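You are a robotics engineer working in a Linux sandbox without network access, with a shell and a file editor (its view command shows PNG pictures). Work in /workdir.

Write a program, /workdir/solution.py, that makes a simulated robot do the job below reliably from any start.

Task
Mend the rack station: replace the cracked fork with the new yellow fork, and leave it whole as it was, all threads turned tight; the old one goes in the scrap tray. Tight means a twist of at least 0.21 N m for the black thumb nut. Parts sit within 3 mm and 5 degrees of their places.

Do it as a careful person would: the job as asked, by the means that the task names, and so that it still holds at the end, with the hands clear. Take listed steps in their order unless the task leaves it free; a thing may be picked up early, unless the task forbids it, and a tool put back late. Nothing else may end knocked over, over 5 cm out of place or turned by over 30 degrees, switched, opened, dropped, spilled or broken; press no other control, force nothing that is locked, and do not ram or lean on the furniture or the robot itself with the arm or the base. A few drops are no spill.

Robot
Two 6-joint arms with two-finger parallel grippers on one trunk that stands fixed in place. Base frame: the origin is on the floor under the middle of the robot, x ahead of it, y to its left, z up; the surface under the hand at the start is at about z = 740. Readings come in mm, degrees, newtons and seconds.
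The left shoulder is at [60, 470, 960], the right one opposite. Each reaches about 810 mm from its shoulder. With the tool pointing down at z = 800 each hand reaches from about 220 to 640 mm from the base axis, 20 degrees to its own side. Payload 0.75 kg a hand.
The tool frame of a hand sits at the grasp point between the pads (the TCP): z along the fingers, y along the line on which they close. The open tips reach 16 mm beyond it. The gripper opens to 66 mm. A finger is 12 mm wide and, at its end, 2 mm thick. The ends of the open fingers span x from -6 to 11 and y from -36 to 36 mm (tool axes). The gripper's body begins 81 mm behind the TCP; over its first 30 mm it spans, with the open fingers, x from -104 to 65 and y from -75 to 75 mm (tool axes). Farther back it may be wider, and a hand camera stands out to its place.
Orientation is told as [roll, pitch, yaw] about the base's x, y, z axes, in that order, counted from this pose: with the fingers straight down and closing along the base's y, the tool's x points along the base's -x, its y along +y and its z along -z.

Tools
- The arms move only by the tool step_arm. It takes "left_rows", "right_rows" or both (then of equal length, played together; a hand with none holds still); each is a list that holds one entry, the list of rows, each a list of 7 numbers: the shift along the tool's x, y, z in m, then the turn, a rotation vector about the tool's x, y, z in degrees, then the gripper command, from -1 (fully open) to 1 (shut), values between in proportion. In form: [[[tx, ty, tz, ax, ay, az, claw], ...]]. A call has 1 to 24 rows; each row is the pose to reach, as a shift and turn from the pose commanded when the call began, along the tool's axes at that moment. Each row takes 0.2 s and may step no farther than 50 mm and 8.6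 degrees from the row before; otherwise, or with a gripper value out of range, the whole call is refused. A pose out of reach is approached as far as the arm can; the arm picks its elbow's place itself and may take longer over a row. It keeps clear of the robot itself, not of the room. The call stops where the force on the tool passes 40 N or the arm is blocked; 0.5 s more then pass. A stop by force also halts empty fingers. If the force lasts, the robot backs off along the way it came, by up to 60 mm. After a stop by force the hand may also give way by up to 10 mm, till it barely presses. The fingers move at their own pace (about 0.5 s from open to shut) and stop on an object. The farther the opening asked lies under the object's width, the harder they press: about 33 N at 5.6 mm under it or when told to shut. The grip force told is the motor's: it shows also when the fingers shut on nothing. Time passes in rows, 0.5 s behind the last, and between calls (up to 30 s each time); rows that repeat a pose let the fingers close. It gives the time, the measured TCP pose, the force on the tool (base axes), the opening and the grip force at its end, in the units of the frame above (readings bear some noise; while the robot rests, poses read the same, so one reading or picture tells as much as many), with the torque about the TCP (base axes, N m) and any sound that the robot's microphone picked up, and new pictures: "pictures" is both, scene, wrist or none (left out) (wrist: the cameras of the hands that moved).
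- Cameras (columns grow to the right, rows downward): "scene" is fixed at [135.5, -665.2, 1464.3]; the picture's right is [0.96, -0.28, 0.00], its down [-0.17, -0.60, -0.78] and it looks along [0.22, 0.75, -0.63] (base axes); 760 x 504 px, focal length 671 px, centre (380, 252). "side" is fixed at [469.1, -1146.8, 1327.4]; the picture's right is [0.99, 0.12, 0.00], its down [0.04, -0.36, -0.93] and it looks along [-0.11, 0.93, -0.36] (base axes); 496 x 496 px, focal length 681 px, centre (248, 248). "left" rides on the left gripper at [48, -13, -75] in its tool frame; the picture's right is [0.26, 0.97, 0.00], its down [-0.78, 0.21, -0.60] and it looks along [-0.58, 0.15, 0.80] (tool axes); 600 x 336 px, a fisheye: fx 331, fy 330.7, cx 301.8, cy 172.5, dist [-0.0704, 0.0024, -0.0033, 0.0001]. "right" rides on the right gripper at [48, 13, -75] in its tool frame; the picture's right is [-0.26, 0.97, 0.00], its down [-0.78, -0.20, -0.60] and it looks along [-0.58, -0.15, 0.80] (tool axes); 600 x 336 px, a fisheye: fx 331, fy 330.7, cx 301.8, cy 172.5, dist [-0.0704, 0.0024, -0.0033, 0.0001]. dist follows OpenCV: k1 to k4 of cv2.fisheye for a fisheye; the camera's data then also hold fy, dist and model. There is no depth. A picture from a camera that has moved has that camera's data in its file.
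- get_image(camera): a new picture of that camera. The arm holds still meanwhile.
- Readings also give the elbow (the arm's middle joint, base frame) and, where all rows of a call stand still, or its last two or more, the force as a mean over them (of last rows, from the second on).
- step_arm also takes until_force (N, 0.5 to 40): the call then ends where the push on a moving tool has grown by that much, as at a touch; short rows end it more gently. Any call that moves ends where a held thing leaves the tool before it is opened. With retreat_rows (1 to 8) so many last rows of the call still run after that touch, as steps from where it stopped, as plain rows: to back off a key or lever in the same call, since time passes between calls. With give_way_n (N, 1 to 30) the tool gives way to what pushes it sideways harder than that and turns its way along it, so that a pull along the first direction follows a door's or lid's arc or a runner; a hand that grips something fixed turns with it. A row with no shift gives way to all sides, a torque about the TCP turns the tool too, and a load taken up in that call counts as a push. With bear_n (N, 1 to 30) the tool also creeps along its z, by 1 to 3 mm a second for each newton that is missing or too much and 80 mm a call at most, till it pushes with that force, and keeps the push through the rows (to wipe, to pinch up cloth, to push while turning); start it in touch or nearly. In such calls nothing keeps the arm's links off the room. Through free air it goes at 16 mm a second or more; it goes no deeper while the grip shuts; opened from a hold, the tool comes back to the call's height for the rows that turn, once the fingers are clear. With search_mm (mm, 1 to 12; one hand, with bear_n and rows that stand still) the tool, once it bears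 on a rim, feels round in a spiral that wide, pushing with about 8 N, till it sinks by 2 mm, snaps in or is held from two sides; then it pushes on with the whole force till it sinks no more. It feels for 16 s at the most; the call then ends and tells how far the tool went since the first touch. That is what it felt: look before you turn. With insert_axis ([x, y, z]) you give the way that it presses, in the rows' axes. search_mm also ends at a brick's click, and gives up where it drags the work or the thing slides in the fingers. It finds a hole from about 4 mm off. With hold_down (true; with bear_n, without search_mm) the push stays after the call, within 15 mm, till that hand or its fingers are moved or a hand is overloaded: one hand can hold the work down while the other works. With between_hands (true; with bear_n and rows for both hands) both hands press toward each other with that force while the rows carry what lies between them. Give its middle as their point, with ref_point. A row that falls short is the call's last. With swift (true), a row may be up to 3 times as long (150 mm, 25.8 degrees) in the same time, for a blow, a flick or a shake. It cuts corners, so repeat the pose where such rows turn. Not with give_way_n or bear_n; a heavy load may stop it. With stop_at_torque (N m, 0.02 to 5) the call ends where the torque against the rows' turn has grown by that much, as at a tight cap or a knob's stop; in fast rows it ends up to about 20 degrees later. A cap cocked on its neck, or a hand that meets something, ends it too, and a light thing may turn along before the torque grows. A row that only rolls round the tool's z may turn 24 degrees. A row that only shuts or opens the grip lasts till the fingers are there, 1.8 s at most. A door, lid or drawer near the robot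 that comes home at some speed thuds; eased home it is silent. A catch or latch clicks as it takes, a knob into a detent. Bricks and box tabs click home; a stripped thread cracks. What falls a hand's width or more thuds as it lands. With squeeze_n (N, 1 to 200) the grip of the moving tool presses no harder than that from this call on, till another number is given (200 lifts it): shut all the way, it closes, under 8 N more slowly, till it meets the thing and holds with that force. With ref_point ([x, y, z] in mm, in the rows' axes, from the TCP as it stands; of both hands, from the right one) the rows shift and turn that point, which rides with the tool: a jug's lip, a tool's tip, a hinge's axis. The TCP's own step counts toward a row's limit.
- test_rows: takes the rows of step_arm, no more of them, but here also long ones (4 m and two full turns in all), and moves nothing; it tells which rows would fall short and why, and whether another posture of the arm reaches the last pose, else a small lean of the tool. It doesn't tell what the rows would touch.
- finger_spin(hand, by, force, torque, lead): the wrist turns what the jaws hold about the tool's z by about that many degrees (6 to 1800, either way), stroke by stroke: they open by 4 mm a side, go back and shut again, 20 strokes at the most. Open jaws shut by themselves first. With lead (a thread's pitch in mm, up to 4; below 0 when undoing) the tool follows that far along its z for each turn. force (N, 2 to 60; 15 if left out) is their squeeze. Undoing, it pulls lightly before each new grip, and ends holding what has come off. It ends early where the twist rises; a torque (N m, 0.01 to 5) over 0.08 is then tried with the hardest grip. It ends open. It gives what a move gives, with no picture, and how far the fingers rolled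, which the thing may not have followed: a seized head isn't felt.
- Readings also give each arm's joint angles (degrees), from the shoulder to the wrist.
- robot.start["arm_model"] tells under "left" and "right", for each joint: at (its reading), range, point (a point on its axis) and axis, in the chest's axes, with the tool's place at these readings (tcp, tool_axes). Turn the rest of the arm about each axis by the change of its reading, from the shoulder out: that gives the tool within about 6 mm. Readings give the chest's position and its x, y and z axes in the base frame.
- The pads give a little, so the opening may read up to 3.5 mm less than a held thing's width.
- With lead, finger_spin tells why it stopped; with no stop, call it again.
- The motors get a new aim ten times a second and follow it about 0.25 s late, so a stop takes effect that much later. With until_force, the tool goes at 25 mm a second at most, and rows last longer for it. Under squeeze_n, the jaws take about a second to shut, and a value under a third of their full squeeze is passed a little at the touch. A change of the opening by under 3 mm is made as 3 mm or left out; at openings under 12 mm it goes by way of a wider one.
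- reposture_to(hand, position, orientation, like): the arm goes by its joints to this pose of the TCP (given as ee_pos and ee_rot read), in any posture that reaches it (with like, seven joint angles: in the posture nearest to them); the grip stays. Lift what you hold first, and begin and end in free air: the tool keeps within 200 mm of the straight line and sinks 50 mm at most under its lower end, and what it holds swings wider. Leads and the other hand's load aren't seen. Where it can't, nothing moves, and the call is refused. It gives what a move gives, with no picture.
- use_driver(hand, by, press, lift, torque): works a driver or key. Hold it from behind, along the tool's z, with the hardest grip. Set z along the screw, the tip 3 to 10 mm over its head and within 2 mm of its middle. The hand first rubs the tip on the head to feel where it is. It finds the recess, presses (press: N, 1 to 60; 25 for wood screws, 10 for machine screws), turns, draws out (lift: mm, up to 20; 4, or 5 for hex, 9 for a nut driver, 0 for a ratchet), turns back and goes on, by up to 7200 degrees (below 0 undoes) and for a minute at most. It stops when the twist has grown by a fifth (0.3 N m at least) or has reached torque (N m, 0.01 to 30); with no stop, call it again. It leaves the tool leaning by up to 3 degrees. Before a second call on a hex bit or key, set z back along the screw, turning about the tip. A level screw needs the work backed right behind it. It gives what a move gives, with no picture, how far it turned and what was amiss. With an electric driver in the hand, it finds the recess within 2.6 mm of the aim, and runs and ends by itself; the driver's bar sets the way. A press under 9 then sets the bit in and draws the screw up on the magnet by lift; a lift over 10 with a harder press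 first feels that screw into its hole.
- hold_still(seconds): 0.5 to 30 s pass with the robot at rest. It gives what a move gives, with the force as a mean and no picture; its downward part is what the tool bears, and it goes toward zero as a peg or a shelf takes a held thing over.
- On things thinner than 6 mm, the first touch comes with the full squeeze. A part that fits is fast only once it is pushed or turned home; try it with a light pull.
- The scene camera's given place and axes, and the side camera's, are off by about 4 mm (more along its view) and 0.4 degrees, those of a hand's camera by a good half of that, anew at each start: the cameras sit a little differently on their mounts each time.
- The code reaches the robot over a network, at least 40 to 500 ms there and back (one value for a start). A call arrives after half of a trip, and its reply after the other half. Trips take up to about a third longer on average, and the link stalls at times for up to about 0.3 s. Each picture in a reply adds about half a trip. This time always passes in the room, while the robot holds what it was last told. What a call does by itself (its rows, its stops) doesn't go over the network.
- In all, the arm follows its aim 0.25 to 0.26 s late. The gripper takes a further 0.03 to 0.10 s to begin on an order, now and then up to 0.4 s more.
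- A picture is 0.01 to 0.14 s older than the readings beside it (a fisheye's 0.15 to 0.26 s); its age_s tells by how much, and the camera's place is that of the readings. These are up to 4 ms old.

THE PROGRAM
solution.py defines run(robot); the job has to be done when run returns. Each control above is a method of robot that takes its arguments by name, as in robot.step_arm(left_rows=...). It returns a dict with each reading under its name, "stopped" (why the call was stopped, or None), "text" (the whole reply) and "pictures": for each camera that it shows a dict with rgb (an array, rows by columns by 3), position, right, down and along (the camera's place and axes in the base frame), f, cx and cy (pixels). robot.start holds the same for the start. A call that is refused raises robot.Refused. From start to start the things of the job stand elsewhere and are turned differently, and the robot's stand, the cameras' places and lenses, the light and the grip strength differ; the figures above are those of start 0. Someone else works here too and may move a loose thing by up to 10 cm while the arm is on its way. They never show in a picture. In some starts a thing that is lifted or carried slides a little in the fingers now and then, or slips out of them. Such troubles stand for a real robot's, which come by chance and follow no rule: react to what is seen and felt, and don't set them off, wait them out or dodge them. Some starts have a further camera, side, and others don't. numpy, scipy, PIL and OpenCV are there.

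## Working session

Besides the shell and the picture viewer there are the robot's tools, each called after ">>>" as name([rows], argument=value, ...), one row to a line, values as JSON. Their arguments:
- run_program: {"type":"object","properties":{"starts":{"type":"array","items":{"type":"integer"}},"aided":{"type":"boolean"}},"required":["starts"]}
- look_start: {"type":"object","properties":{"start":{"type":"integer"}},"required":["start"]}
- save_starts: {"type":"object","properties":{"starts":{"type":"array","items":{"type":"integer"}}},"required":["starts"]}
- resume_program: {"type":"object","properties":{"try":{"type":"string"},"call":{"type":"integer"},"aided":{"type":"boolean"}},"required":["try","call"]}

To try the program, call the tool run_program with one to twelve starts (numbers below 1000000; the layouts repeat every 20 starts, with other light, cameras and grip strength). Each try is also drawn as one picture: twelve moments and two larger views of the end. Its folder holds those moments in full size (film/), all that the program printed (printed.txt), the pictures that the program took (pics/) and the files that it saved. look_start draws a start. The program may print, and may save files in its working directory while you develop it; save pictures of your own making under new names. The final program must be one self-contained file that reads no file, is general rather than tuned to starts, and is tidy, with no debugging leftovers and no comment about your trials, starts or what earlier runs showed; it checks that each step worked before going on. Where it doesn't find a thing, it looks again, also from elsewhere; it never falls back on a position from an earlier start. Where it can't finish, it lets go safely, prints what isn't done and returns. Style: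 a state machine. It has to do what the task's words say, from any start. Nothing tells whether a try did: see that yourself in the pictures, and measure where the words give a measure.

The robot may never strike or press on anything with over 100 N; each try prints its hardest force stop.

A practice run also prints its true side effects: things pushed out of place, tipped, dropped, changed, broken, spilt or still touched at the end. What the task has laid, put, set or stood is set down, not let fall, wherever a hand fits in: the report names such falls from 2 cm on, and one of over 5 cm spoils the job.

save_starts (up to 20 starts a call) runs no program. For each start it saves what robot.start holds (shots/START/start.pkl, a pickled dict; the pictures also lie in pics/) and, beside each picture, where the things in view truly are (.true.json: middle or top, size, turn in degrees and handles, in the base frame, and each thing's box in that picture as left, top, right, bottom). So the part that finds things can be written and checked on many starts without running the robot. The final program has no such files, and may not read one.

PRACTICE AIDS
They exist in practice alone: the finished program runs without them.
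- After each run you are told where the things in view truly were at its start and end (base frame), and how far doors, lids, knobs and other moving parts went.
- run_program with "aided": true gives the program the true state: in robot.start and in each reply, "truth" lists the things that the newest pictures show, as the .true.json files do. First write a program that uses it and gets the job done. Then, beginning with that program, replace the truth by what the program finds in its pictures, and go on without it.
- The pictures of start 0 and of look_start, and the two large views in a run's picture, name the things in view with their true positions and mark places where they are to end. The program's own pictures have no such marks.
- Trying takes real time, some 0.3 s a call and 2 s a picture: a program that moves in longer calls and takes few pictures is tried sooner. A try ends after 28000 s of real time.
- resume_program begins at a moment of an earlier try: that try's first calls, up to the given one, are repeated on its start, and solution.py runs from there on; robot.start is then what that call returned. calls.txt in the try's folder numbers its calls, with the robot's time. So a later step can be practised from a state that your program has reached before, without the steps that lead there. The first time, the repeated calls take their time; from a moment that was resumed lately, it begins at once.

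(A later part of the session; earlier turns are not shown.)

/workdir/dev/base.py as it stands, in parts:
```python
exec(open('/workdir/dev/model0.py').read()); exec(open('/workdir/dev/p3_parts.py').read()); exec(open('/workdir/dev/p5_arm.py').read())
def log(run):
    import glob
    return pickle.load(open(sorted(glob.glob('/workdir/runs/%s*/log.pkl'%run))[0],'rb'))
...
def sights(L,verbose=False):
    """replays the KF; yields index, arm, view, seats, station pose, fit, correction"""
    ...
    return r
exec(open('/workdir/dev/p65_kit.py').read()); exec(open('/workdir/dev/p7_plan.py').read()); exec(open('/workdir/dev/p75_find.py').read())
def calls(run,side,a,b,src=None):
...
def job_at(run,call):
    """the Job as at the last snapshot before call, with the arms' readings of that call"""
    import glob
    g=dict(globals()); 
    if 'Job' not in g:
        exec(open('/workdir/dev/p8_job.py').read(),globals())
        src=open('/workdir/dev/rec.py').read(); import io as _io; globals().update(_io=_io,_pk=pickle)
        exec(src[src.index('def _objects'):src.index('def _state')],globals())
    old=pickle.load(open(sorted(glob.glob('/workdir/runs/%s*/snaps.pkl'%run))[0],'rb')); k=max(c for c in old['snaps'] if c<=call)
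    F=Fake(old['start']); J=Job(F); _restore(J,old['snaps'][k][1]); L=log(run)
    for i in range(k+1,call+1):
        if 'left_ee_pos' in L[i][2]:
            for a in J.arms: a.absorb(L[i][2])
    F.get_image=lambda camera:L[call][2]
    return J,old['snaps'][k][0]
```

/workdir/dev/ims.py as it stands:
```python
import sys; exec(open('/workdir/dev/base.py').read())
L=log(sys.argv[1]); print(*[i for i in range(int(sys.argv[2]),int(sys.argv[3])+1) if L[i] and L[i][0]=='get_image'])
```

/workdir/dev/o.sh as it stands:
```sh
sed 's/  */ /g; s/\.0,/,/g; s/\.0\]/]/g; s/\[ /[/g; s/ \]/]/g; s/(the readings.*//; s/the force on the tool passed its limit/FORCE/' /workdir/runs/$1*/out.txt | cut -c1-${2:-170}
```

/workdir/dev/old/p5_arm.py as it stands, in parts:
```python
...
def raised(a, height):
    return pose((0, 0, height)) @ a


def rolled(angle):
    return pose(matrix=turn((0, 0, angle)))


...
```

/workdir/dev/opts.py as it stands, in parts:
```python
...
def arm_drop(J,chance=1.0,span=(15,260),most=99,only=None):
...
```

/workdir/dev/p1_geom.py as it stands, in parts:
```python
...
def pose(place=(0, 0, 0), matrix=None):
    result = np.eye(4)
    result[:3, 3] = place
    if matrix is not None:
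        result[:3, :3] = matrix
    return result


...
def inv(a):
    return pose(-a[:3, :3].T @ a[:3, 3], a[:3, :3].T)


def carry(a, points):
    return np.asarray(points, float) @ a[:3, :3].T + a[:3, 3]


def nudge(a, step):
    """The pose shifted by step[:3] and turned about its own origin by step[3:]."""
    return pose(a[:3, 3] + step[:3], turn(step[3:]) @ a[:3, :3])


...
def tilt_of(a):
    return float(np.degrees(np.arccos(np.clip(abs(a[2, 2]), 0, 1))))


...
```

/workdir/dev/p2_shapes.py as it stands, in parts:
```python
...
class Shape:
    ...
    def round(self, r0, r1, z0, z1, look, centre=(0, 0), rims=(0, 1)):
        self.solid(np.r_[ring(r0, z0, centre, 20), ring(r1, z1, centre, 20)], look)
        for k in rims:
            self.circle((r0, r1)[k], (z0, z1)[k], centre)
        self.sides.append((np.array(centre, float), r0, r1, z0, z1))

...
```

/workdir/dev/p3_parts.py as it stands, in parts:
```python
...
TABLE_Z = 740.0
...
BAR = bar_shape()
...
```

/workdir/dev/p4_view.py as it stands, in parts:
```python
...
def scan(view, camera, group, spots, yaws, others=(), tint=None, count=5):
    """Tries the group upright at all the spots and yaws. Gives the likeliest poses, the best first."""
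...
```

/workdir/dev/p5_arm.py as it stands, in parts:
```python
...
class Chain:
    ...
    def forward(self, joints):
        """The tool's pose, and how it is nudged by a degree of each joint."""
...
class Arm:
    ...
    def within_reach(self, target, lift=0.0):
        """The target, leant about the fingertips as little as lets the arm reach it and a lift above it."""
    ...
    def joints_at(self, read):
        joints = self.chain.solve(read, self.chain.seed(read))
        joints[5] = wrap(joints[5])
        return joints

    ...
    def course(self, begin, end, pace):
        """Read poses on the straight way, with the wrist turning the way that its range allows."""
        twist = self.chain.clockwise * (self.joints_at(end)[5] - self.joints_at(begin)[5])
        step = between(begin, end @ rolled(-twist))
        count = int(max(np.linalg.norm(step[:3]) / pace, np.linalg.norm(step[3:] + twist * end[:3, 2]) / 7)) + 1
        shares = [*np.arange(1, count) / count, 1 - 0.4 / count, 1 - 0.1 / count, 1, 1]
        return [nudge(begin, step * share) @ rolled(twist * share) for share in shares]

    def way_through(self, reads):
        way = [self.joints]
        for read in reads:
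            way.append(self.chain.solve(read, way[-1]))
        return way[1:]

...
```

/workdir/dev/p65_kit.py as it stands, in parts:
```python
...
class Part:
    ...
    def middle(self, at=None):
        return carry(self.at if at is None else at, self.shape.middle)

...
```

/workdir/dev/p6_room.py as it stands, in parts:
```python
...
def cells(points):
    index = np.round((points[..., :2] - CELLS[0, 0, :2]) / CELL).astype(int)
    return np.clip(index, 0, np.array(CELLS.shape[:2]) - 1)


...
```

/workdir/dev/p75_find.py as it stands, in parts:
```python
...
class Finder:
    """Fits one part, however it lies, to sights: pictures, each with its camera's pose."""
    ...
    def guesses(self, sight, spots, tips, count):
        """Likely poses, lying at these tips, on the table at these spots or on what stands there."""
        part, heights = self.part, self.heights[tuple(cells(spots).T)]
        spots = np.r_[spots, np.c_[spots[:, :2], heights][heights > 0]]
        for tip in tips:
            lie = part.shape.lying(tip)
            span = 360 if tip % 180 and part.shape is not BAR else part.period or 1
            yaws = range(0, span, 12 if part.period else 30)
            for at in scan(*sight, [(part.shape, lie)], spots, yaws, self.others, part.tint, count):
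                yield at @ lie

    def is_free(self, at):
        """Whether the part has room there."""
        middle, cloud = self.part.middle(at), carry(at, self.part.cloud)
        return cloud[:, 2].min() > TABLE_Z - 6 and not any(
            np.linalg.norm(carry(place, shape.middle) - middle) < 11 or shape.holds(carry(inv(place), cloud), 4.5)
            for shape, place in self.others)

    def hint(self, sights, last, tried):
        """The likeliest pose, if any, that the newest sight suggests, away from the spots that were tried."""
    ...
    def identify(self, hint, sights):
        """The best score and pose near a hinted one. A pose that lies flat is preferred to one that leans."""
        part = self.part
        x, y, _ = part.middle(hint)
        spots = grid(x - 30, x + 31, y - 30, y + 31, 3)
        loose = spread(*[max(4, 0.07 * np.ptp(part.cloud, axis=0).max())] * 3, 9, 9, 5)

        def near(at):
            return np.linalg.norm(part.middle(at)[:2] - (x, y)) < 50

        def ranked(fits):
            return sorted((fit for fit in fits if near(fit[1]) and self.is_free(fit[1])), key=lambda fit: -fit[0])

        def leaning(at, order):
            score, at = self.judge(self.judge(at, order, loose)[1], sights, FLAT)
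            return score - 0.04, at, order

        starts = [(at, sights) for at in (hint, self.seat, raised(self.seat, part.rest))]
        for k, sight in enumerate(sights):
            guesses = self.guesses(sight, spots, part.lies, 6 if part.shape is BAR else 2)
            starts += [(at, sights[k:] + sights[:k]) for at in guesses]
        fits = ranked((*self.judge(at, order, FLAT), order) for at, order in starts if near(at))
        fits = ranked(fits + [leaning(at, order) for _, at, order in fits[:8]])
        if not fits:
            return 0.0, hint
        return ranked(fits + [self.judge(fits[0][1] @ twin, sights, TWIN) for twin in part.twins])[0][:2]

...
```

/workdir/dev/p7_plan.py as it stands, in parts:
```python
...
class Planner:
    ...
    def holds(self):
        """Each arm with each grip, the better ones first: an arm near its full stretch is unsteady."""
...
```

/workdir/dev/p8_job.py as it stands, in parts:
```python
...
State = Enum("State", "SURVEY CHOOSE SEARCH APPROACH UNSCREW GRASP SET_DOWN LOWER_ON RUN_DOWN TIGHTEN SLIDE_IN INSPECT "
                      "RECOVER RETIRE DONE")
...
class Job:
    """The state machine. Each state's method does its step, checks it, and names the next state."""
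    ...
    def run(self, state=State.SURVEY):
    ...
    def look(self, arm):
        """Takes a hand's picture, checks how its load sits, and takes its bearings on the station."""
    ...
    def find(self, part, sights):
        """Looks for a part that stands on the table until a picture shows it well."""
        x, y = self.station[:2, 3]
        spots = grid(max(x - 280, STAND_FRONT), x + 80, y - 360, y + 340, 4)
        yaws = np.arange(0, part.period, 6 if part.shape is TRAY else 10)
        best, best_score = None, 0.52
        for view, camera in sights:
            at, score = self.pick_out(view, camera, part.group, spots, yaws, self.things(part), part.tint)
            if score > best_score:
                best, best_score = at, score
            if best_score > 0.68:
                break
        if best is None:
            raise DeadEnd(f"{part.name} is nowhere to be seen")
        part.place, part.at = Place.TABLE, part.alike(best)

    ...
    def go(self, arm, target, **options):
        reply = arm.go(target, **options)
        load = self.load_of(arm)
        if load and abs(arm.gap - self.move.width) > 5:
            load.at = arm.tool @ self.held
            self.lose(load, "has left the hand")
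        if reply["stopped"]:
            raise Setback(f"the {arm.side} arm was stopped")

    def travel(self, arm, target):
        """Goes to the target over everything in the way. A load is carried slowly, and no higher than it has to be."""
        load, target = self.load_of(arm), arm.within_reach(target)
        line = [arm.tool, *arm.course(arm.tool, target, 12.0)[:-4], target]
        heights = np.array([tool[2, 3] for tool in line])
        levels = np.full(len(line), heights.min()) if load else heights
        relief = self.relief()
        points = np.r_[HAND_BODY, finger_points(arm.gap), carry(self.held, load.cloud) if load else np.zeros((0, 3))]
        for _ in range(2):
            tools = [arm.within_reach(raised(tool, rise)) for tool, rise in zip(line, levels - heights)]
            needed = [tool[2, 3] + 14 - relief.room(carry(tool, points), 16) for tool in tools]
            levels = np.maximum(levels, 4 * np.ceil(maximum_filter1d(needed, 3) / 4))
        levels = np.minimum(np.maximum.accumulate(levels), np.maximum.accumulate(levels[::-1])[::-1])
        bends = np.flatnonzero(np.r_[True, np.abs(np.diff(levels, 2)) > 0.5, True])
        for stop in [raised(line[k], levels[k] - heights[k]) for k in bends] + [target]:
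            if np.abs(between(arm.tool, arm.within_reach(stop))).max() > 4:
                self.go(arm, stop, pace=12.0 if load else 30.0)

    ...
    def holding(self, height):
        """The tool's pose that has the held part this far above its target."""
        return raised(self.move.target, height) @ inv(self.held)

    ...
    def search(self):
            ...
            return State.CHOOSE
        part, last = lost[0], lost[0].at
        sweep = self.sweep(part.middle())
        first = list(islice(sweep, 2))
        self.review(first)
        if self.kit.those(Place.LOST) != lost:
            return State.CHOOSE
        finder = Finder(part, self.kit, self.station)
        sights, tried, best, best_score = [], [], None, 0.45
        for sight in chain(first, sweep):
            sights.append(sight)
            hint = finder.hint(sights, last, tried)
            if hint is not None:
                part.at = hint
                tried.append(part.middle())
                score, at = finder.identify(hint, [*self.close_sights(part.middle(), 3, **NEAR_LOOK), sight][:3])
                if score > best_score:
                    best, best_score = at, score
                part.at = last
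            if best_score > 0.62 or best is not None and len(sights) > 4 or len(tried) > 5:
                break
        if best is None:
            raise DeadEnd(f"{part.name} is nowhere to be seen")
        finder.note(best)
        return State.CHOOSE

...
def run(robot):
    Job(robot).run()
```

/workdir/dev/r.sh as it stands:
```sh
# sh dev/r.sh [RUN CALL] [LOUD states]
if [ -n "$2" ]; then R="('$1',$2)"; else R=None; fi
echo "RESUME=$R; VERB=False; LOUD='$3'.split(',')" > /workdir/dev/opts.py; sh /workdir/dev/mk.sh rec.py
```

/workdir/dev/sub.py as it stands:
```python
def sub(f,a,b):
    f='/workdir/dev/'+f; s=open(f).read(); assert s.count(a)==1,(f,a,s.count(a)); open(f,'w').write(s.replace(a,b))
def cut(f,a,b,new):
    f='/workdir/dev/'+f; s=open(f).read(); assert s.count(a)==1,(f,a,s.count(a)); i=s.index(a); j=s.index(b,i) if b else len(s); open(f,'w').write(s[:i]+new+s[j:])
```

```bash
cd /workdir && cat > /tmp/e.py <<'E'
exec(open('/workdir/dev/sub.py').read())
sub('p75_find.py','''            for at in scan(*sight, [(part.shape, lie)], spots, yaws, self.others, part.tint, count):''','''            for at in scan(*sight, [(part.shape, lie)], spots, yaws, self.others, part.tint, count):''')
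sub('p75_find.py','''        """Likely poses, lying at these tips, on the table at these spots or on what stands there."""
        part, heights = self.part, self.heights[tuple(cells(spots).T)]
''','''        """Likely poses, lying at these tips, at these spots or on what stands there. Much looks like the plain bar."""
        part, heights = self.part, self.heights[tuple(cells(spots).T)]
        count *= 3 if part.shape is BAR else 1
''')
sub('p75_find.py','''part.lies, 6 if part.shape is BAR else 2)''','''part.lies, 2)''')
sub('p75_find.py','''        best, best_score = None, 0.5
        for at in (last, raised(self.seat, part.rest), *self.guesses(sights[-1], spots, part.lies[:2], 3)):
''','''        near = np.linalg.norm((spots - part.middle(last))[:, :2], axis=1) < 120
        guesses = [at for some in (near, ~near) for at in self.guesses(sights[-1], spots[some], part.lies[:2], 3)]
        best, best_score = None, 0.5
        for at in (last, raised(self.seat, part.rest), *guesses):
''')
sub('p8_job.py','''            if best_score > 0.62 or best is not None and len(sights) > 4 or len(tried) > 5:''','''            if best_score > 0.62 or len(tried) > 5:''')
sub('p8_job.py','''[], [], None, 0.45''','''[], [], None, 0.47''')
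sub('p8_job.py','''abs(arm.gap - self.move.width) > 5:''','''abs(arm.gap - self.move.width) > 3.5:''')
sub('p8_job.py','''        for stop in [raised(line[k], levels[k] - heights[k]) for k in bends] + [target]:''','''        if load is self.kit.holder:
            bends = range(len(line))
        for stop in [raised(line[k], levels[k] - heights[k]) for k in bends] + [target]:''')
sub('p8_job.py','''        """Goes to the target over everything in the way. A load is carried slowly, and no higher than it has to be."""''','''        """Goes to the target over everything in the way.

        A load is carried slowly and low. The tall holder goes step by step, for it would topple if it slid down in the
        fingers and were dragged on.
        """''')
sub('p5_arm.py','''        """Read poses on the straight way, with the wrist turning the way that its range allows."""
        twist = self.chain.clockwise * (self.joints_at(end)[5] - self.joints_at(begin)[5])
''','''        """Read poses on the straight way, with the wrist turning the way that its range allows, and staying bent."""
        first, last = self.joints_at(begin), self.joints_at(end)
        twist = self.chain.clockwise * (last[5] - first[5])
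''')
sub('p5_arm.py','''        return [nudge(begin, step * share) @ rolled(twist * share) for share in shares]''','''        if abs(last[3] - first[3]) > 45:
            return [pose(begin[:3, 3] + share * step[:3], self.chain.forward(first + share * (last - first))[0][:3, :3])
                    for share in shares]
        return [nudge(begin, step * share) @ rolled(twist * share) for share in shares]''')
E
python /tmp/e.py; cat > /tmp/a.py <<'E'
exec(open('/workdir/dev/base.py').read())
import time
RR='042_start34'; S=[]
for c in (219,222,225,227):
    L=log(RR)
    J,st=job_at(RR,c); arm=J.arms[L[c][1]['camera']=='right']; S.append((J.look(arm),arm.camera))
part=J.kit.bar; F=Finder(part,J.kit,J.station)
for s in S:
    t0=time.time(); h=F.hint([s],part.at,[]); print(None if h is None else carry(inv(J.station),part.middle(h)).round(),time.time()-t0)
J,st=job_at('042_start44',153); arm=J.arms[1]; m=J.move
end=arm.within_reach(J.holding(30)); print(arm.joints.round(),arm.joints_at(end).round())
c=arm.course(arm.read,end,12)
for j,p in list(zip(arm.way_through(c),c))[::2]: print(j.round(),round(tilt_of(p)))
E
python /tmp/a.py
```

```text
[-90. -76.  12.] 10.199924230575562
[-90. -76.  12.] 9.722797870635986
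[-90. -76.  12.] 9.126343250274658
[-90. -77.  12.] 8.653958320617676
[  62.   19.  123. -102.   22.  127.] [ 39.  33. 106.  53.  49.  60.]
[ 64.  20. 121. -89.  25. 120.] 45
[ 65.  23. 115. -66.  32. 110.] 40
[ 65.  25. 108. -48.  39. 104.] 33
[ 64.  27. 102. -33.  46.  99.] 25
[ 60.  29.  97. -19.  51.  95.] 15
[56. 31. 94. -6. 54. 92.] 5
[52. 32. 94.  8. 55. 87.] 7
[46. 32. 97. 24. 53. 80.] 19
[ 41.  32. 103.  42.  50.  68.] 31
[ 39.  33. 106.  52.  49.  61.] 37
[ 39.  33. 106.  53.  49.  60.] 37
```

```bash
cd /workdir && sh dev/o.sh 042_start40 | grep -v "hint.*None" | sed -n 1,75p; echo; sh dev/o.sh 042_start46 | grep -v "hint.*None" | tail -62
```

```text
12 == the tool holder left grip [3] ~20 525 SEAT -> TABLE [28.3 270.2] t=25
42 SETBACK Setback('the tool holder has left the hand')
42 RECOVER
44 SEARCH
53 hint 1 (array([23, 261, 61]), 0) 4s
60 ident 3 0.72 [24 260 61] tip 0 true-belief [0 -1 0] yaw 0 tilt 0/0 19s
60 FOUND the tool holder TABLE
60 truth []
60 == the right nut right grip [] ~0 586 SEAT -> TABLE [-149. -165.9] t=131
118 DROP the right nut at [-24 -66 123]
120 SETBACK Setback('the right nut has left the hand')
120 RECOVER
122 SEARCH
129 shows the tool holder ['0.00/0', '0.57/130'] 
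131 hint 3 (array([-9, 35, 124]), 0) 4s
141 ident 3 0.16 [-26 7 93] tip 180 10s
142 hint 4 (array([-160, -153, 9]), 0) 4s
163 ident 3 0.85 [-158 -162 9] tip 180 9s
163 FOUND the right nut ASTRAY
163 truth []
163 cpu 37.30
163 == the right nut right grip lay 95 leans 48 37 ~48 547 ASTRAY -> TABLE [-151.4 -175.1] t=386
170 nut 0.00 0 None 
194 SEARCH
200 hint 1 (array([-155, -162, 13]), 93) 4s
211 ident 3 0.73 [-155 -162 13] tip 93 true-belief [1 1 0] yaw 0 tilt 90/87 9s
211 FOUND the right nut ASTRAY
211 truth ['black thumb nut [-155 -161 14] yaw -15 tilt 90']
211 == the right nut right grip lay 0 leans 39 54 ~54 476 ASTRAY -> TABLE [-59.4 -105.4] t=492
218 nut 0.80 80 [0.1 0.2 0.1] 
228 held 0.63 59 [-1.6 -0.2 2. 0. -2.8 -0.] true-belief [1 1 2] yaw 0 tilt 90/87
240 see r 0.62 207 [2.2 0.4 -0.6 -0.8 -0.1 -0.4]
248 SEARCH
257 hint 1 (array([-61, -101, 7]), 1) 4s
265 ident 3 0.80 [-62 -101 8] tip 0 true-belief [1 1 1] yaw 0 tilt 0/0 11s
265 FOUND the right nut TABLE
265 truth []
265 == the left nut left grip [] ~0 599 SEAT -> TABLE [-0.8 135.] t=602
328 DROP the left nut at [0 99 96]
330 SETBACK Setback('the left nut has left the hand')
330 RECOVER
332 SEARCH
342 hint 5 (array([15, 249, 10]), 0) 4s
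349 ident 3 0.57 [17 255 10] tip 88 true-belief [-19 -159 2] yaw 0 tilt 23/88 7s
349 FOUND the left nut ASTRAY
349 truth ['black thumb nut [-2 96 12] yaw -64 tilt 23']
349 cpu 31.22
349 == the tool holder left grip [3] ~20 525 TABLE -> TABLE [-46.7 269.7] t=814
377 == the left nut left grip lay 0 leans 34 54 ~54 719 ASTRAY -> TABLE [-0.8 120.] t=870
380 nut 0.00 78 None 
380 SETBACK Setback('the left nut is not where it was')
380 RECOVER
382 SEARCH
392 hint 5 (array([-51, 256, 10]), 0) 5s
399 ident 3 0.51 [-55 262 13] tip 90 true-belief [53 -166 -1] yaw 0 tilt 23/90 7s
399 FOUND the left nut ASTRAY
399 truth ['black thumb nut [-2 96 12] yaw -64 tilt 23']
399 cpu 26.60
399 == the tool holder left grip [3] ~20 525 TABLE -> TABLE [28.3 270.2] t=930
437 == the left nut left grip lay 95 leans 23 13 ~72 505 ASTRAY -> TABLE [-85.2 176.9] t=1012
441 nut 0.00 57 None 
441 SETBACK Setback('the left nut is not where it was')
441 RECOVER
443 SEARCH
448 hint 2 (array([0, 98, 10]), 0) 4s
464 ident 3 0.58 [-1 95 10] tip 20 true-belief [-1 0 1] yaw 0 tilt 23/20 8s
468 hint 5 (array([21, 255, 10]), 0) 4s
473 see l 0.42 75 [-0. -0.1 -0.2 0.1 0.1 -0.]
475 ident 3 0.56 [19 263 13] tip 90 true-belief [-21 -167 -2] yaw 0 tilt 23/90 7s
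475 FOUND the left nut ASTRAY
475 truth ['black thumb nut [-2 96 12] yaw -64 tilt 23']
475 cpu 37.22
475 == the left nut left grip lay 0 leans 26 6 ~6 612 ASTRAY -> TABLE [29.1 150.2] t=1104
479 nut 0.00 0 None 
487 nut 0.50 54 [-0.1 -0.2 0.] 

546 held 0.25 62 [0. 0. 0. 0. 0. 0.] true-belief [0 2 2] yaw 0 tilt 47/1
548 held 0.27 62 [0. 0. 0. 0. 0. 0.] true-belief [0 3 3] yaw 0 tilt 47/0
551 held 0.27 62 [0. 0. 0. 0. 0. 0.] true-belief [0 3 2] yaw 0 tilt 47/1
553 held 0.27 62 [0. 0. 0. 0. 0. 0.] true-belief [0 3 3] yaw 0 tilt 47/0
556 held 0.26 62 [0. 0. 0. 0. 0. 0.] true-belief [-1 2 3] yaw 0 tilt 48/1
558 held 0.29 62 [0. 0. 0. 0. 0. 0.] true-belief [0 2 3] yaw 0 tilt 47/0
561 held 0.27 62 [0. 0. 0. 0. 0. 0.] true-belief [0 2 3] yaw 0 tilt 47/1
563 held 0.28 62 [0. 0. 0. 0. 0. 0.] true-belief [0 3 3] yaw 0 tilt 47/0
566 held 0.26 62 [0. 0. 0. 0. 0. 0.] true-belief [-1 2 2] yaw 0 tilt 48/1
566 SETBACK Setback('the left nut does not go on')
566 RECOVER
568 held 0.28 62 [0. 0. 0. 0. 0. 0.] true-belief [0 3 3] yaw 0 tilt 49/1
577 held 0.22 49 [0. 0. 0. 0. 0. 0.] true-belief [3 -1 4] yaw 0 tilt 49/0
579 held 0.23 53 [0. 0. 0. 0. 0. 0.] true-belief [4 0 4] yaw 0 tilt 49/0
585 nut 0.40 52 None 
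585 SETBACK Setback('the left nut is not where it was put')
585 RECOVER
587 SEARCH
593 hint 1 (array([20, 97, 9]), 0) 3s
599 ident 3 0.68 [19 95 10] tip 21 true-belief [-1 0 1] yaw 0 tilt 26/21 8s
599 FOUND the left nut ASTRAY
599 truth ['black thumb nut [19 96 12] yaw -32 tilt 26']
599 == the left nut left grip lay 0 leans 40 24 ~24 448 ASTRAY -> TABLE [-0.4 120.] t=1388
602 nut 0.18 15 None 
602 SETBACK Setback('the left nut is not where it was')
602 RECOVER
604 SEARCH
609 hint 1 (array([20, 96, 10]), 21) 3s
616 ident 3 0.53 [19 96 11] tip 21 true-belief [-1 -1 1] yaw 0 tilt 26/21 9s
618 hint 3 (array([-107, 128, 15]), 90) 4s
635 ident 3 0.21 [-96 129 11] tip 90 true-belief [-6 -11 -3] yaw 0 tilt 0/90 9s
639 see r 0.76 864 [0.3 -0.2 2.3 0.8 -0.5 -0.1]
639 FOUND the left nut ASTRAY
639 truth ['black thumb nut [19 96 12] yaw -32 tilt 26']
639 cpu 42.94
639 == the left nut left grip lay 0 leans 45 24 ~24 469 ASTRAY -> TABLE [-45.4 119.9] t=1510
644 nut 0.00 0 None 
663 SEARCH
671 hint 1 (array([-44, 117, 9]), 0) 2s
683 ident 3 0.70 [-45 117 8] tip 0 true-belief [0 -1 0] yaw 0 tilt 0/0 9s
683 FOUND the left nut TABLE
683 truth []
683 == the left nut left grip [3] ~24 448 TABLE -> SEAT [-0. 48.] t=1616
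696 LOWER_ON
728 placed [0.1 0.9 8. -0. -0. -0.] true-belief [0 -1 0] yaw 0 tilt 0/0
728 == the left nut left grip [] ~0 532 SEAT -> SEAT [-0. 48.] t=1719
736 RUN_DOWN
766 == the right nut left grip [3] ~24 512 TABLE -> SEAT [0. -48.] t=1806
782 LOWER_ON
807 placed [-0.1 0.3 8. -0. 0. -0.] true-belief [0 0 0] yaw 0 tilt 0/0
807 == the right nut left grip [] ~0 597 SEAT -> SEAT [0. -48.] t=1882
814 RUN_DOWN
859 == the left nut left grip [] ~0 532 SEAT -> SEAT [-0. 48.] t=2007
867 TIGHTEN
895 == the right nut left grip [] ~0 597 SEAT -> SEAT [0. -48.] t=2089
902 TIGHTEN
923 == the tool holder left grip [5] ~0 523 TABLE -> SEAT [-60. -0.] t=2137
935 SLIDE_IN
956 placed [0.4 -0.2 0. -0. 0. -0.2] true-belief [0 0 0] yaw -1 tilt 0/0
956 INSPECT
965 RETIRE
966 END t=2242 setbacks 7 
```

```bash
cd /workdir && sh dev/o.sh 042_start46 | grep -v "hint.*None" | head -62; grep -h "  held" runs/03[3-5]*/out.txt runs/040*/out.txt | awk '$3<0.45{print $3, $4}' | sort -n | tr '\n' ';'
```

```text
8 == the tool holder left grip [0] ~0 519 SEAT -> TABLE [-180.9 254.4] t=16
25 DROP the tool holder at [-112 3 21]
27 SETBACK Setback('the tool holder has left the hand')
27 RECOVER
29 SEARCH
39 hint 1 (array([-110, 11, 61]), 0) 12s
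51 ident 3 0.74 [-111 10 62] tip 0 true-belief [0 0 -1] yaw 0 tilt 0/0 20s
51 FOUND the tool holder TABLE
51 truth ['scrap tray [-15 -200 12] yaw -90 tilt 0']
51 cpu 35.81
51 == the right nut left grip [] ~0 597 SEAT -> TABLE [-105.4 119.7] t=137
125 == the left nut left grip [] ~0 532 SEAT -> TABLE [29.5 150.1] t=327
176 DROP the left nut at [12 104 85]
178 SETBACK Setback('the left nut has left the hand')
178 RECOVER
180 SEARCH
187 hint 2 (array([9, 101, 9]), 0) 3s
194 ident 3 0.49 [7 101 10] tip 0 true-belief [2 -2 3] yaw 0 tilt 41/0 10s
196 hint 3 (array([-107, 128, 15]), 90) 4s
213 ident 3 0.23 [-97 128 11] tip 90 true-belief [-5 -11 -3] yaw 0 tilt 0/90 10s
216 FOUND the left nut TABLE
216 truth ['black thumb nut [9 100 13] yaw -25 tilt 41']
216 cpu 44.48
216 == the clamp bar left grip [2] ~14 525 SEAT -> TABLE [-165.4 104.4] t=570
245 == the cracked fork left grip [11] ~10 507 SEAT -> TABLE [-105.7 -82.7] t=637
280 == the cracked fork right grip [4] ~32 620 TABLE -> TRAY [9.7 -198.2] t=702
301 tray 0.99 24 [0. 4. 0.3] 
308 == the yellow fork left grip [2] ~0 539 TABLE -> SEAT [0. 0.] t=763
320 LOWER_ON
339 placed [0.6 0.2 0. 0. -0. -0.2] true-belief [-1 0 0] yaw 0 tilt 0/0
339 == the clamp bar left grip [2] ~14 525 TABLE -> SEAT [0. 0.] t=830
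357 LOWER_ON
375 placed [0.6 -0.3 0. -0. -0. -0.1] true-belief [-1 -1 0] yaw 0 tilt 0/0
375 == the left nut left grip [2] ~24 536 TABLE -> SEAT [-0. 48.] t=908
388 nut 0.51 67 [0.5 0. -0.] 
393 nut 0.34 49 None 
394 LOWER_ON
408 held 0.13 70 [0. 0. 0. 0. 0. 0.] true-belief [0 2 3] yaw 0 tilt 42/0
410 held 0.17 70 [0. 0. 0. 0. 0. 0.] true-belief [-1 2 2] yaw 0 tilt 41/0
413 held 0.13 70 [0. 0. 0. 0. 0. 0.] true-belief [0 1 3] yaw 0 tilt 41/0
416 held 0.12 70 [0. 0. 0. 0. 0. 0.] true-belief [-1 1 3] yaw 0 tilt 42/1
418 held 0.13 70 [0. 0. 0. 0. 0. 0.] true-belief [-1 1 2] yaw 0 tilt 42/0
421 held 0.13 70 [0. 0. 0. 0. 0. 0.] true-belief [-1 1 3] yaw 0 tilt 42/1
423 held 0.13 70 [0. 0. 0. 0. 0. 0.] true-belief [0 1 2] yaw 0 tilt 41/0
426 held 0.12 70 [0. 0. 0. 0. 0. 0.] true-belief [-1 1 3] yaw 0 tilt 42/1
428 held 0.13 70 [0. 0. 0. 0. 0. 0.] true-belief [0 2 3] yaw 0 tilt 41/0
431 held 0.12 70 [0. 0. 0. 0. 0. 0.] true-belief [-1 1 3] yaw 0 tilt 42/1
433 held 0.13 70 [0. 0. 0. 0. 0. 0.] true-belief [0 2 2] yaw 0 tilt 41/0
436 held 0.12 70 [0. 0. 0. 0. 0. 0.] true-belief [-1 1 3] yaw 0 tilt 42/1
438 held 0.12 70 [0. 0. 0. 0. 0. 0.] true-belief [0 1 2] yaw 0 tilt 41/0
441 held 0.11 70 [0. 0. 0. 0. 0. 0.] true-belief [-1 1 3] yaw 0 tilt 42/1
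443 held 0.12 70 [0. 0. 0. 0. 0. 0.] true-belief [-1 2 3] yaw 0 tilt 41/0
446 held 0.11 70 [0. 0. 0. 0. 0. 0.] true-belief [-1 1 3] yaw 0 tilt 42/1
448 held 0.12 70 [0. 0. 0. 0. 0. 0.] true-belief [0 1 3] yaw 0 tilt 41/0
451 held 0.12 70 [0. 0. 0. 0. 0. 0.] true-belief [-1 2 3] yaw 0 tilt 42/1
453 held 0.12 70 [0. 0. 0. 0. 0. 0.] true-belief [0 2 3] yaw 0 tilt 42/0
456 held 0.11 70 [0. 0. 0. 0. 0. 0.] true-belief [-1 1 3] yaw 0 tilt 42/1
458 held 0.12 70 [0. 0. 0. 0. 0. 0.] true-belief [-1 2 3] yaw 0 tilt 41/0
461 held 0.12 70 [0. 0. 0. 0. 0. 0.] true-belief [0 2 3] yaw 0 tilt 42/1
463 held 0.13 70 [0. 0. 0. 0. 0. 0.] true-belief [-1 1 3] yaw 0 tilt 41/0
466 held 0.11 70 [0. 0. 0. 0. 0. 0.] true-belief [0 2 3] yaw 0 tilt 42/1
466 SETBACK Setback('the left nut does not go on')
0.32 59;0.36 59;0.37 194;0.38 193;0.42 193;0.44 269;
```

```bash
cd /workdir && cat > /tmp/e.py <<'E'
exec(open('/workdir/dev/sub.py').read())
sub('p75_find.py','''        middle, cloud = self.part.middle(at), carry(at, self.part.cloud)
        return cloud[:, 2].min() > TABLE_Z - 6 and not any(
            np.linalg.norm(carry(place, shape.middle) - middle) < 11 or shape.holds(carry(inv(place), cloud), 4.5)
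            for shape, place in self.others)''','''        middle = self.part.middle(at)
        cloud = np.r_[carry(at, self.part.cloud), [middle]]
        return cloud[:, 2].min() > TABLE_Z - 6 and not any(
            np.linalg.norm(carry(place, shape.middle) - middle) < 11 or shape.holds(carry(inv(place), cloud), 4.5)
            for shape, place in self.others)''')
E
python /tmp/e.py; sh dev/r.sh "" "" && cat dev/xdrop.py >> dev/opts.py && cat >> dev/opts.py <<'E'
SEED=5
def EXP(J):
    arm_drop(J,chance=1,span=(60,300),most=1,only=('holder',)); Job.unscrew=lambda J:State.DONE; J.run()
E
```

```text
(no output)
```

>>> run_program(starts=[44,48,42,41,45], aided=true)

```text
start 44: the program ran to its end; ended at 509 s after 114 calls; force stops 0; side effects: none; picture: runs/043_start44/film.png
truly, at the start (base frame, mm): yellow fork middle [355.0, 196.0, 747.0], turned 100.0 degrees; clamp bar middle [405.0, -10.0, 830.0], turned -90.0 degrees; empty tool holder middle [345.0, -10.0, 831.0], turned -90.0 degrees; black thumb nut middle [405.0, 38.0, 845.0], turned -90.0 degrees; black thumb nut middle [405.0, -58.0, 845.0], turned -90.0 degrees; cracked fork middle [375.0, -10.0, 817.0], turned -90.0 degrees; fork scrap top [390.0, -210.0, 744.0], turned -90.0 degrees; scrap tray middle [390.0, -210.0, 752.0], turned -90.0 degrees; rack station leaflet middle [587.0, -10.0, 873.0], turned -90.0 degrees; flange disc middle [305.0, -380.0, 744.0], turned -90.0 degrees; long sanding strip middle [410.0, -380.0, 763.0], turned 0.0 degrees
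truly, at the end (base frame, mm): yellow fork middle [355.0, 196.0, 747.0], turned 100.0 degrees; clamp bar middle [405.0, -10.0, 830.0], turned -90.0 degrees; empty tool holder middle [202.0, -191.0, 761.0], turned -7.0 degrees; black thumb nut middle [405.0, 38.0, 845.0], turned -90.0 degrees; black thumb nut middle [405.0, -58.0, 845.0], turned -90.0 degrees; cracked fork middle [375.0, -10.0, 817.0], turned -90.0 degrees; fork scrap top [390.0, -210.0, 744.0], turned -90.0 degrees; rack station leaflet middle [587.0, -10.0, 873.0], turned -90.0 degrees; scrap tray middle [390.0, -210.0, 752.0], turned -90.0 degrees; long sanding strip middle [410.0, -380.0, 763.0], turned 0.0 degrees; flange disc middle [305.0, -380.0, 744.0], turned -90.0 degrees; long sanding strip middle [410.0, -418.0, 763.0], turned 0.0 degrees; long sanding strip middle [410.0, -456.0, 763.0], turned 0.0 degrees; long strip rack middle [410.0, -475.0, 747.0], turned -90.0 degrees; flange disc middle [305.0, -470.0, 744.0], turned -90.0 degrees; long sanding strip middle [410.0, -494.0, 763.0], turned 0.0 degrees
set_down: the tool holder has left the hand

start 48: the program ran to its end; ended at 464 s after 119 calls; force stops 0; side effects: none; picture: runs/043_start48/film.png
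truly, at the start (base frame, mm): yellow fork middle [399.0, 42.0, 747.0], turned -124.0 degrees; clamp bar middle [405.0, -110.0, 830.0], turned -90.0 degrees; empty tool holder middle [345.0, -110.0, 831.0], turned -90.0 degrees; black thumb nut middle [405.0, -62.0, 845.0], turned -90.0 degrees; black thumb nut middle [405.0, -158.0, 845.0], turned -90.0 degrees; cracked fork middle [375.0, -110.0, 817.0], turned -90.0 degrees; fork scrap top [390.0, -310.0, 744.0], turned -90.0 degrees; scrap tray middle [390.0, -310.0, 752.0], turned -90.0 degrees; long sanding strip middle [410.0, -480.0, 763.0], turned 0.0 degrees; flange disc middle [305.0, -480.0, 744.0], turned -90.0 degrees; rack station leaflet middle [587.0, -110.0, 873.0], turned -90.0 degrees; long sanding strip middle [410.0, -518.0, 763.0], turned 0.0 degrees; long sanding strip middle [410.0, -556.0, 763.0], turned 0.0 degrees; flange disc middle [305.0, -570.0, 744.0], turned -90.0 degrees
truly, at the end (base frame, mm): yellow fork middle [399.0, 42.0, 747.0], turned -124.0 degrees; clamp bar middle [405.0, -110.0, 830.0], turned -90.0 degrees; empty tool holder middle [235.0, -328.0, 761.0], turned 127.0 degrees; black thumb nut middle [405.0, -62.0, 845.0], turned -90.0 degrees; black thumb nut middle [405.0, -158.0, 845.0], turned -90.0 degrees; cracked fork middle [375.0, -110.0, 817.0], turned -90.0 degrees; fork scrap top [390.0, -310.0, 744.0], turned -90.0 degrees; rack station leaflet middle [587.0, -110.0, 873.0], turned -90.0 degrees; scrap tray middle [390.0, -310.0, 752.0], turned -90.0 degrees; long sanding strip middle [410.0, -480.0, 763.0], turned 0.0 degrees; flange disc middle [305.0, -480.0, 744.0], turned -90.0 degrees; long sanding strip middle [410.0, -518.0, 763.0], turned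 0.0 degrees; long sanding strip middle [410.0, -556.0, 763.0], turned 0.0 degrees; long strip rack middle [410.0, -575.0, 747.0], turned -90.0 degrees; flange disc middle [305.0, -570.0, 744.0], turned -90.0 degrees; long sanding strip middle [410.0, -594.0, 763.0], turned 0.0 degrees
set_down: the tool holder has left the hand

start 42: the program ran to its end; ended at 175 s after 70 calls; force stops 0; side effects: none; picture: runs/043_start42/film.png
truly, at the start (base frame, mm): yellow fork middle [291.0, -58.0, 747.0], turned -166.0 degrees; clamp bar middle [455.0, 40.0, 830.0], turned -90.0 degrees; empty tool holder middle [395.0, 40.0, 831.0], turned -90.0 degrees; black thumb nut middle [455.0, 88.0, 845.0], turned -90.0 degrees; black thumb nut middle [455.0, -8.0, 845.0], turned -90.0 degrees; cracked fork middle [425.0, 40.0, 817.0], turned -90.0 degrees; fork scrap top [440.0, -160.0, 744.0], turned -90.0 degrees; rack station leaflet middle [638.0, 57.0, 873.0], turned -90.0 degrees; scrap tray middle [440.0, -160.0, 752.0], turned -90.0 degrees; flange disc middle [355.0, -330.0, 744.0], turned -90.0 degrees; long sanding strip middle [460.0, -330.0, 763.0], turned 0.0 degrees; long sanding strip middle [460.0, -368.0, 763.0], turned 0.0 degrees; flange disc middle [355.0, -420.0, 744.0], turned -90.0 degrees; long sanding strip middle [460.0, -406.0, 763.0], turned 0.0 degrees
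truly, at the end (base frame, mm): yellow fork middle [291.0, -58.0, 747.0], turned -166.0 degrees; clamp bar middle [455.0, 40.0, 830.0], turned -90.0 degrees; empty tool holder middle [318.0, 106.0, 802.0], turned -88.0 degrees; black thumb nut middle [455.0, 88.0, 845.0], turned -90.0 degrees; black thumb nut middle [455.0, -8.0, 845.0], turned -90.0 degrees; cracked fork middle [425.0, 40.0, 817.0], turned -90.0 degrees; fork scrap top [440.0, -160.0, 744.0], turned -90.0 degrees; rack station leaflet middle [638.0, 57.0, 873.0], turned -90.0 degrees; scrap tray middle [440.0, -160.0, 752.0], turned -90.0 degrees; long sanding strip middle [460.0, -330.0, 763.0], turned 0.0 degrees; long sanding strip middle [460.0, -368.0, 763.0], turned 0.0 degrees; long strip rack middle [460.0, -425.0, 747.0], turned -90.0 degrees
set_down: the tool holder has left the hand

start 41: the program ran to its end; ended at 2521 s after 522 calls; force stops 0; side effects: none; picture: runs/043_start41/film.png
truly, at the start (base frame, mm): yellow fork middle [364.0, 124.0, 747.0], turned 131.0 degrees; clamp bar middle [455.0, -10.0, 830.0], turned -90.0 degrees; empty tool holder middle [395.0, -10.0, 831.0], turned -90.0 degrees; black thumb nut middle [455.0, 38.0, 845.0], turned -90.0 degrees; black thumb nut middle [455.0, -58.0, 845.0], turned -90.0 degrees; cracked fork middle [425.0, -10.0, 817.0], turned -90.0 degrees; fork scrap top [440.0, -210.0, 744.0], turned -90.0 degrees; scrap tray middle [440.0, -210.0, 752.0], turned -90.0 degrees; flange disc middle [355.0, -380.0, 744.0], turned -90.0 degrees; long sanding strip middle [460.0, -380.0, 763.0], turned 0.0 degrees; long sanding strip middle [460.0, -418.0, 763.0], turned 0.0 degrees; rack station leaflet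 middle [637.0, -10.0, 873.0], turned -90.0 degrees
truly, at the end (base frame, mm): yellow fork middle [364.0, 124.0, 747.0], turned 131.0 degrees; clamp bar middle [455.0, -10.0, 830.0], turned -90.0 degrees; empty tool holder middle [243.0, -87.0, 802.0], turned 170.0 degrees; black thumb nut middle [455.0, 38.0, 845.0], turned -90.0 degrees; black thumb nut middle [455.0, -58.0, 845.0], turned -90.0 degrees; cracked fork middle [425.0, -10.0, 817.0], turned -90.0 degrees; fork scrap top [444.0, -174.0, 744.0], turned -89.0 degrees; scrap tray middle [444.0, -174.0, 752.0], turned -89.0 degrees; rack station leaflet middle [639.0, -9.0, 873.0], turned -89.0 degrees; long sanding strip middle [460.0, -380.0, 763.0], turned 0.0 degrees; flange disc middle [355.0, -380.0, 744.0], turned -90.0 degrees; long sanding strip middle [460.0, -418.0, 763.0], turned 0.0 degrees; long sanding strip middle [460.0, -456.0, 763.0], turned 0.0 degrees; long strip rack middle [460.0, -475.0, 747.0], turned -90.0 degrees; flange disc middle [355.0, -470.0, 744.0], turned -90.0 degrees; long sanding strip middle [460.0, -494.0, 763.0], turned 0.0 degrees
set_down: the tool holder has left the hand
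grasp: the tool holder is not between the fingers
grasp: the tool holder is not between the fingers
grasp: the tool holder has left the hand

start 45: the program ran to its end; ended at 150 s after 55 calls; force stops 0; side effects: none; picture: runs/043_start45/film.png
truly, at the start (base frame, mm): yellow fork middle [348.0, 30.0, 747.0], turned -92.0 degrees; clamp bar middle [455.0, -60.0, 830.0], turned -90.0 degrees; empty tool holder middle [395.0, -60.0, 831.0], turned -90.0 degrees; black thumb nut middle [455.0, -12.0, 845.0], turned -90.0 degrees; black thumb nut middle [455.0, -108.0, 845.0], turned -90.0 degrees; cracked fork middle [425.0, -60.0, 817.0], turned -90.0 degrees; fork scrap top [440.0, -260.0, 744.0], turned -90.0 degrees; rack station leaflet middle [637.0, -60.0, 873.0], turned -90.0 degrees; scrap tray middle [440.0, -260.0, 752.0], turned -90.0 degrees; flange disc middle [355.0, -430.0, 744.0], turned -90.0 degrees; long sanding strip middle [460.0, -430.0, 763.0], turned 0.0 degrees
truly, at the end (base frame, mm): yellow fork middle [348.0, 30.0, 747.0], turned -92.0 degrees; clamp bar middle [455.0, -60.0, 830.0], turned -90.0 degrees; empty tool holder middle [348.0, -66.0, 802.0], turned -90.0 degrees; black thumb nut middle [455.0, -12.0, 845.0], turned -90.0 degrees; black thumb nut middle [455.0, -108.0, 845.0], turned -90.0 degrees; cracked fork middle [425.0, -60.0, 817.0], turned -90.0 degrees; fork scrap top [440.0, -260.0, 744.0], turned -90.0 degrees; rack station leaflet middle [637.0, -60.0, 873.0], turned -90.0 degrees; scrap tray middle [440.0, -260.0, 752.0], turned -90.0 degrees; long sanding strip middle [460.0, -430.0, 763.0], turned 0.0 degrees; flange disc middle [355.0, -430.0, 744.0], turned -90.0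 degrees; long sanding strip middle [460.0, -468.0, 763.0], turned 0.0 degrees; long sanding strip middle [460.0, -506.0, 763.0], turned 0.0 degrees; long strip rack middle [460.0, -525.0, 747.0], turned -90.0 degrees; flange disc middle [355.0, -520.0, 744.0], turned -90.0 degrees; long sanding strip middle [460.0, -544.0, 763.0], turned 0.0 degrees
grasp: the tool holder has left the hand
```

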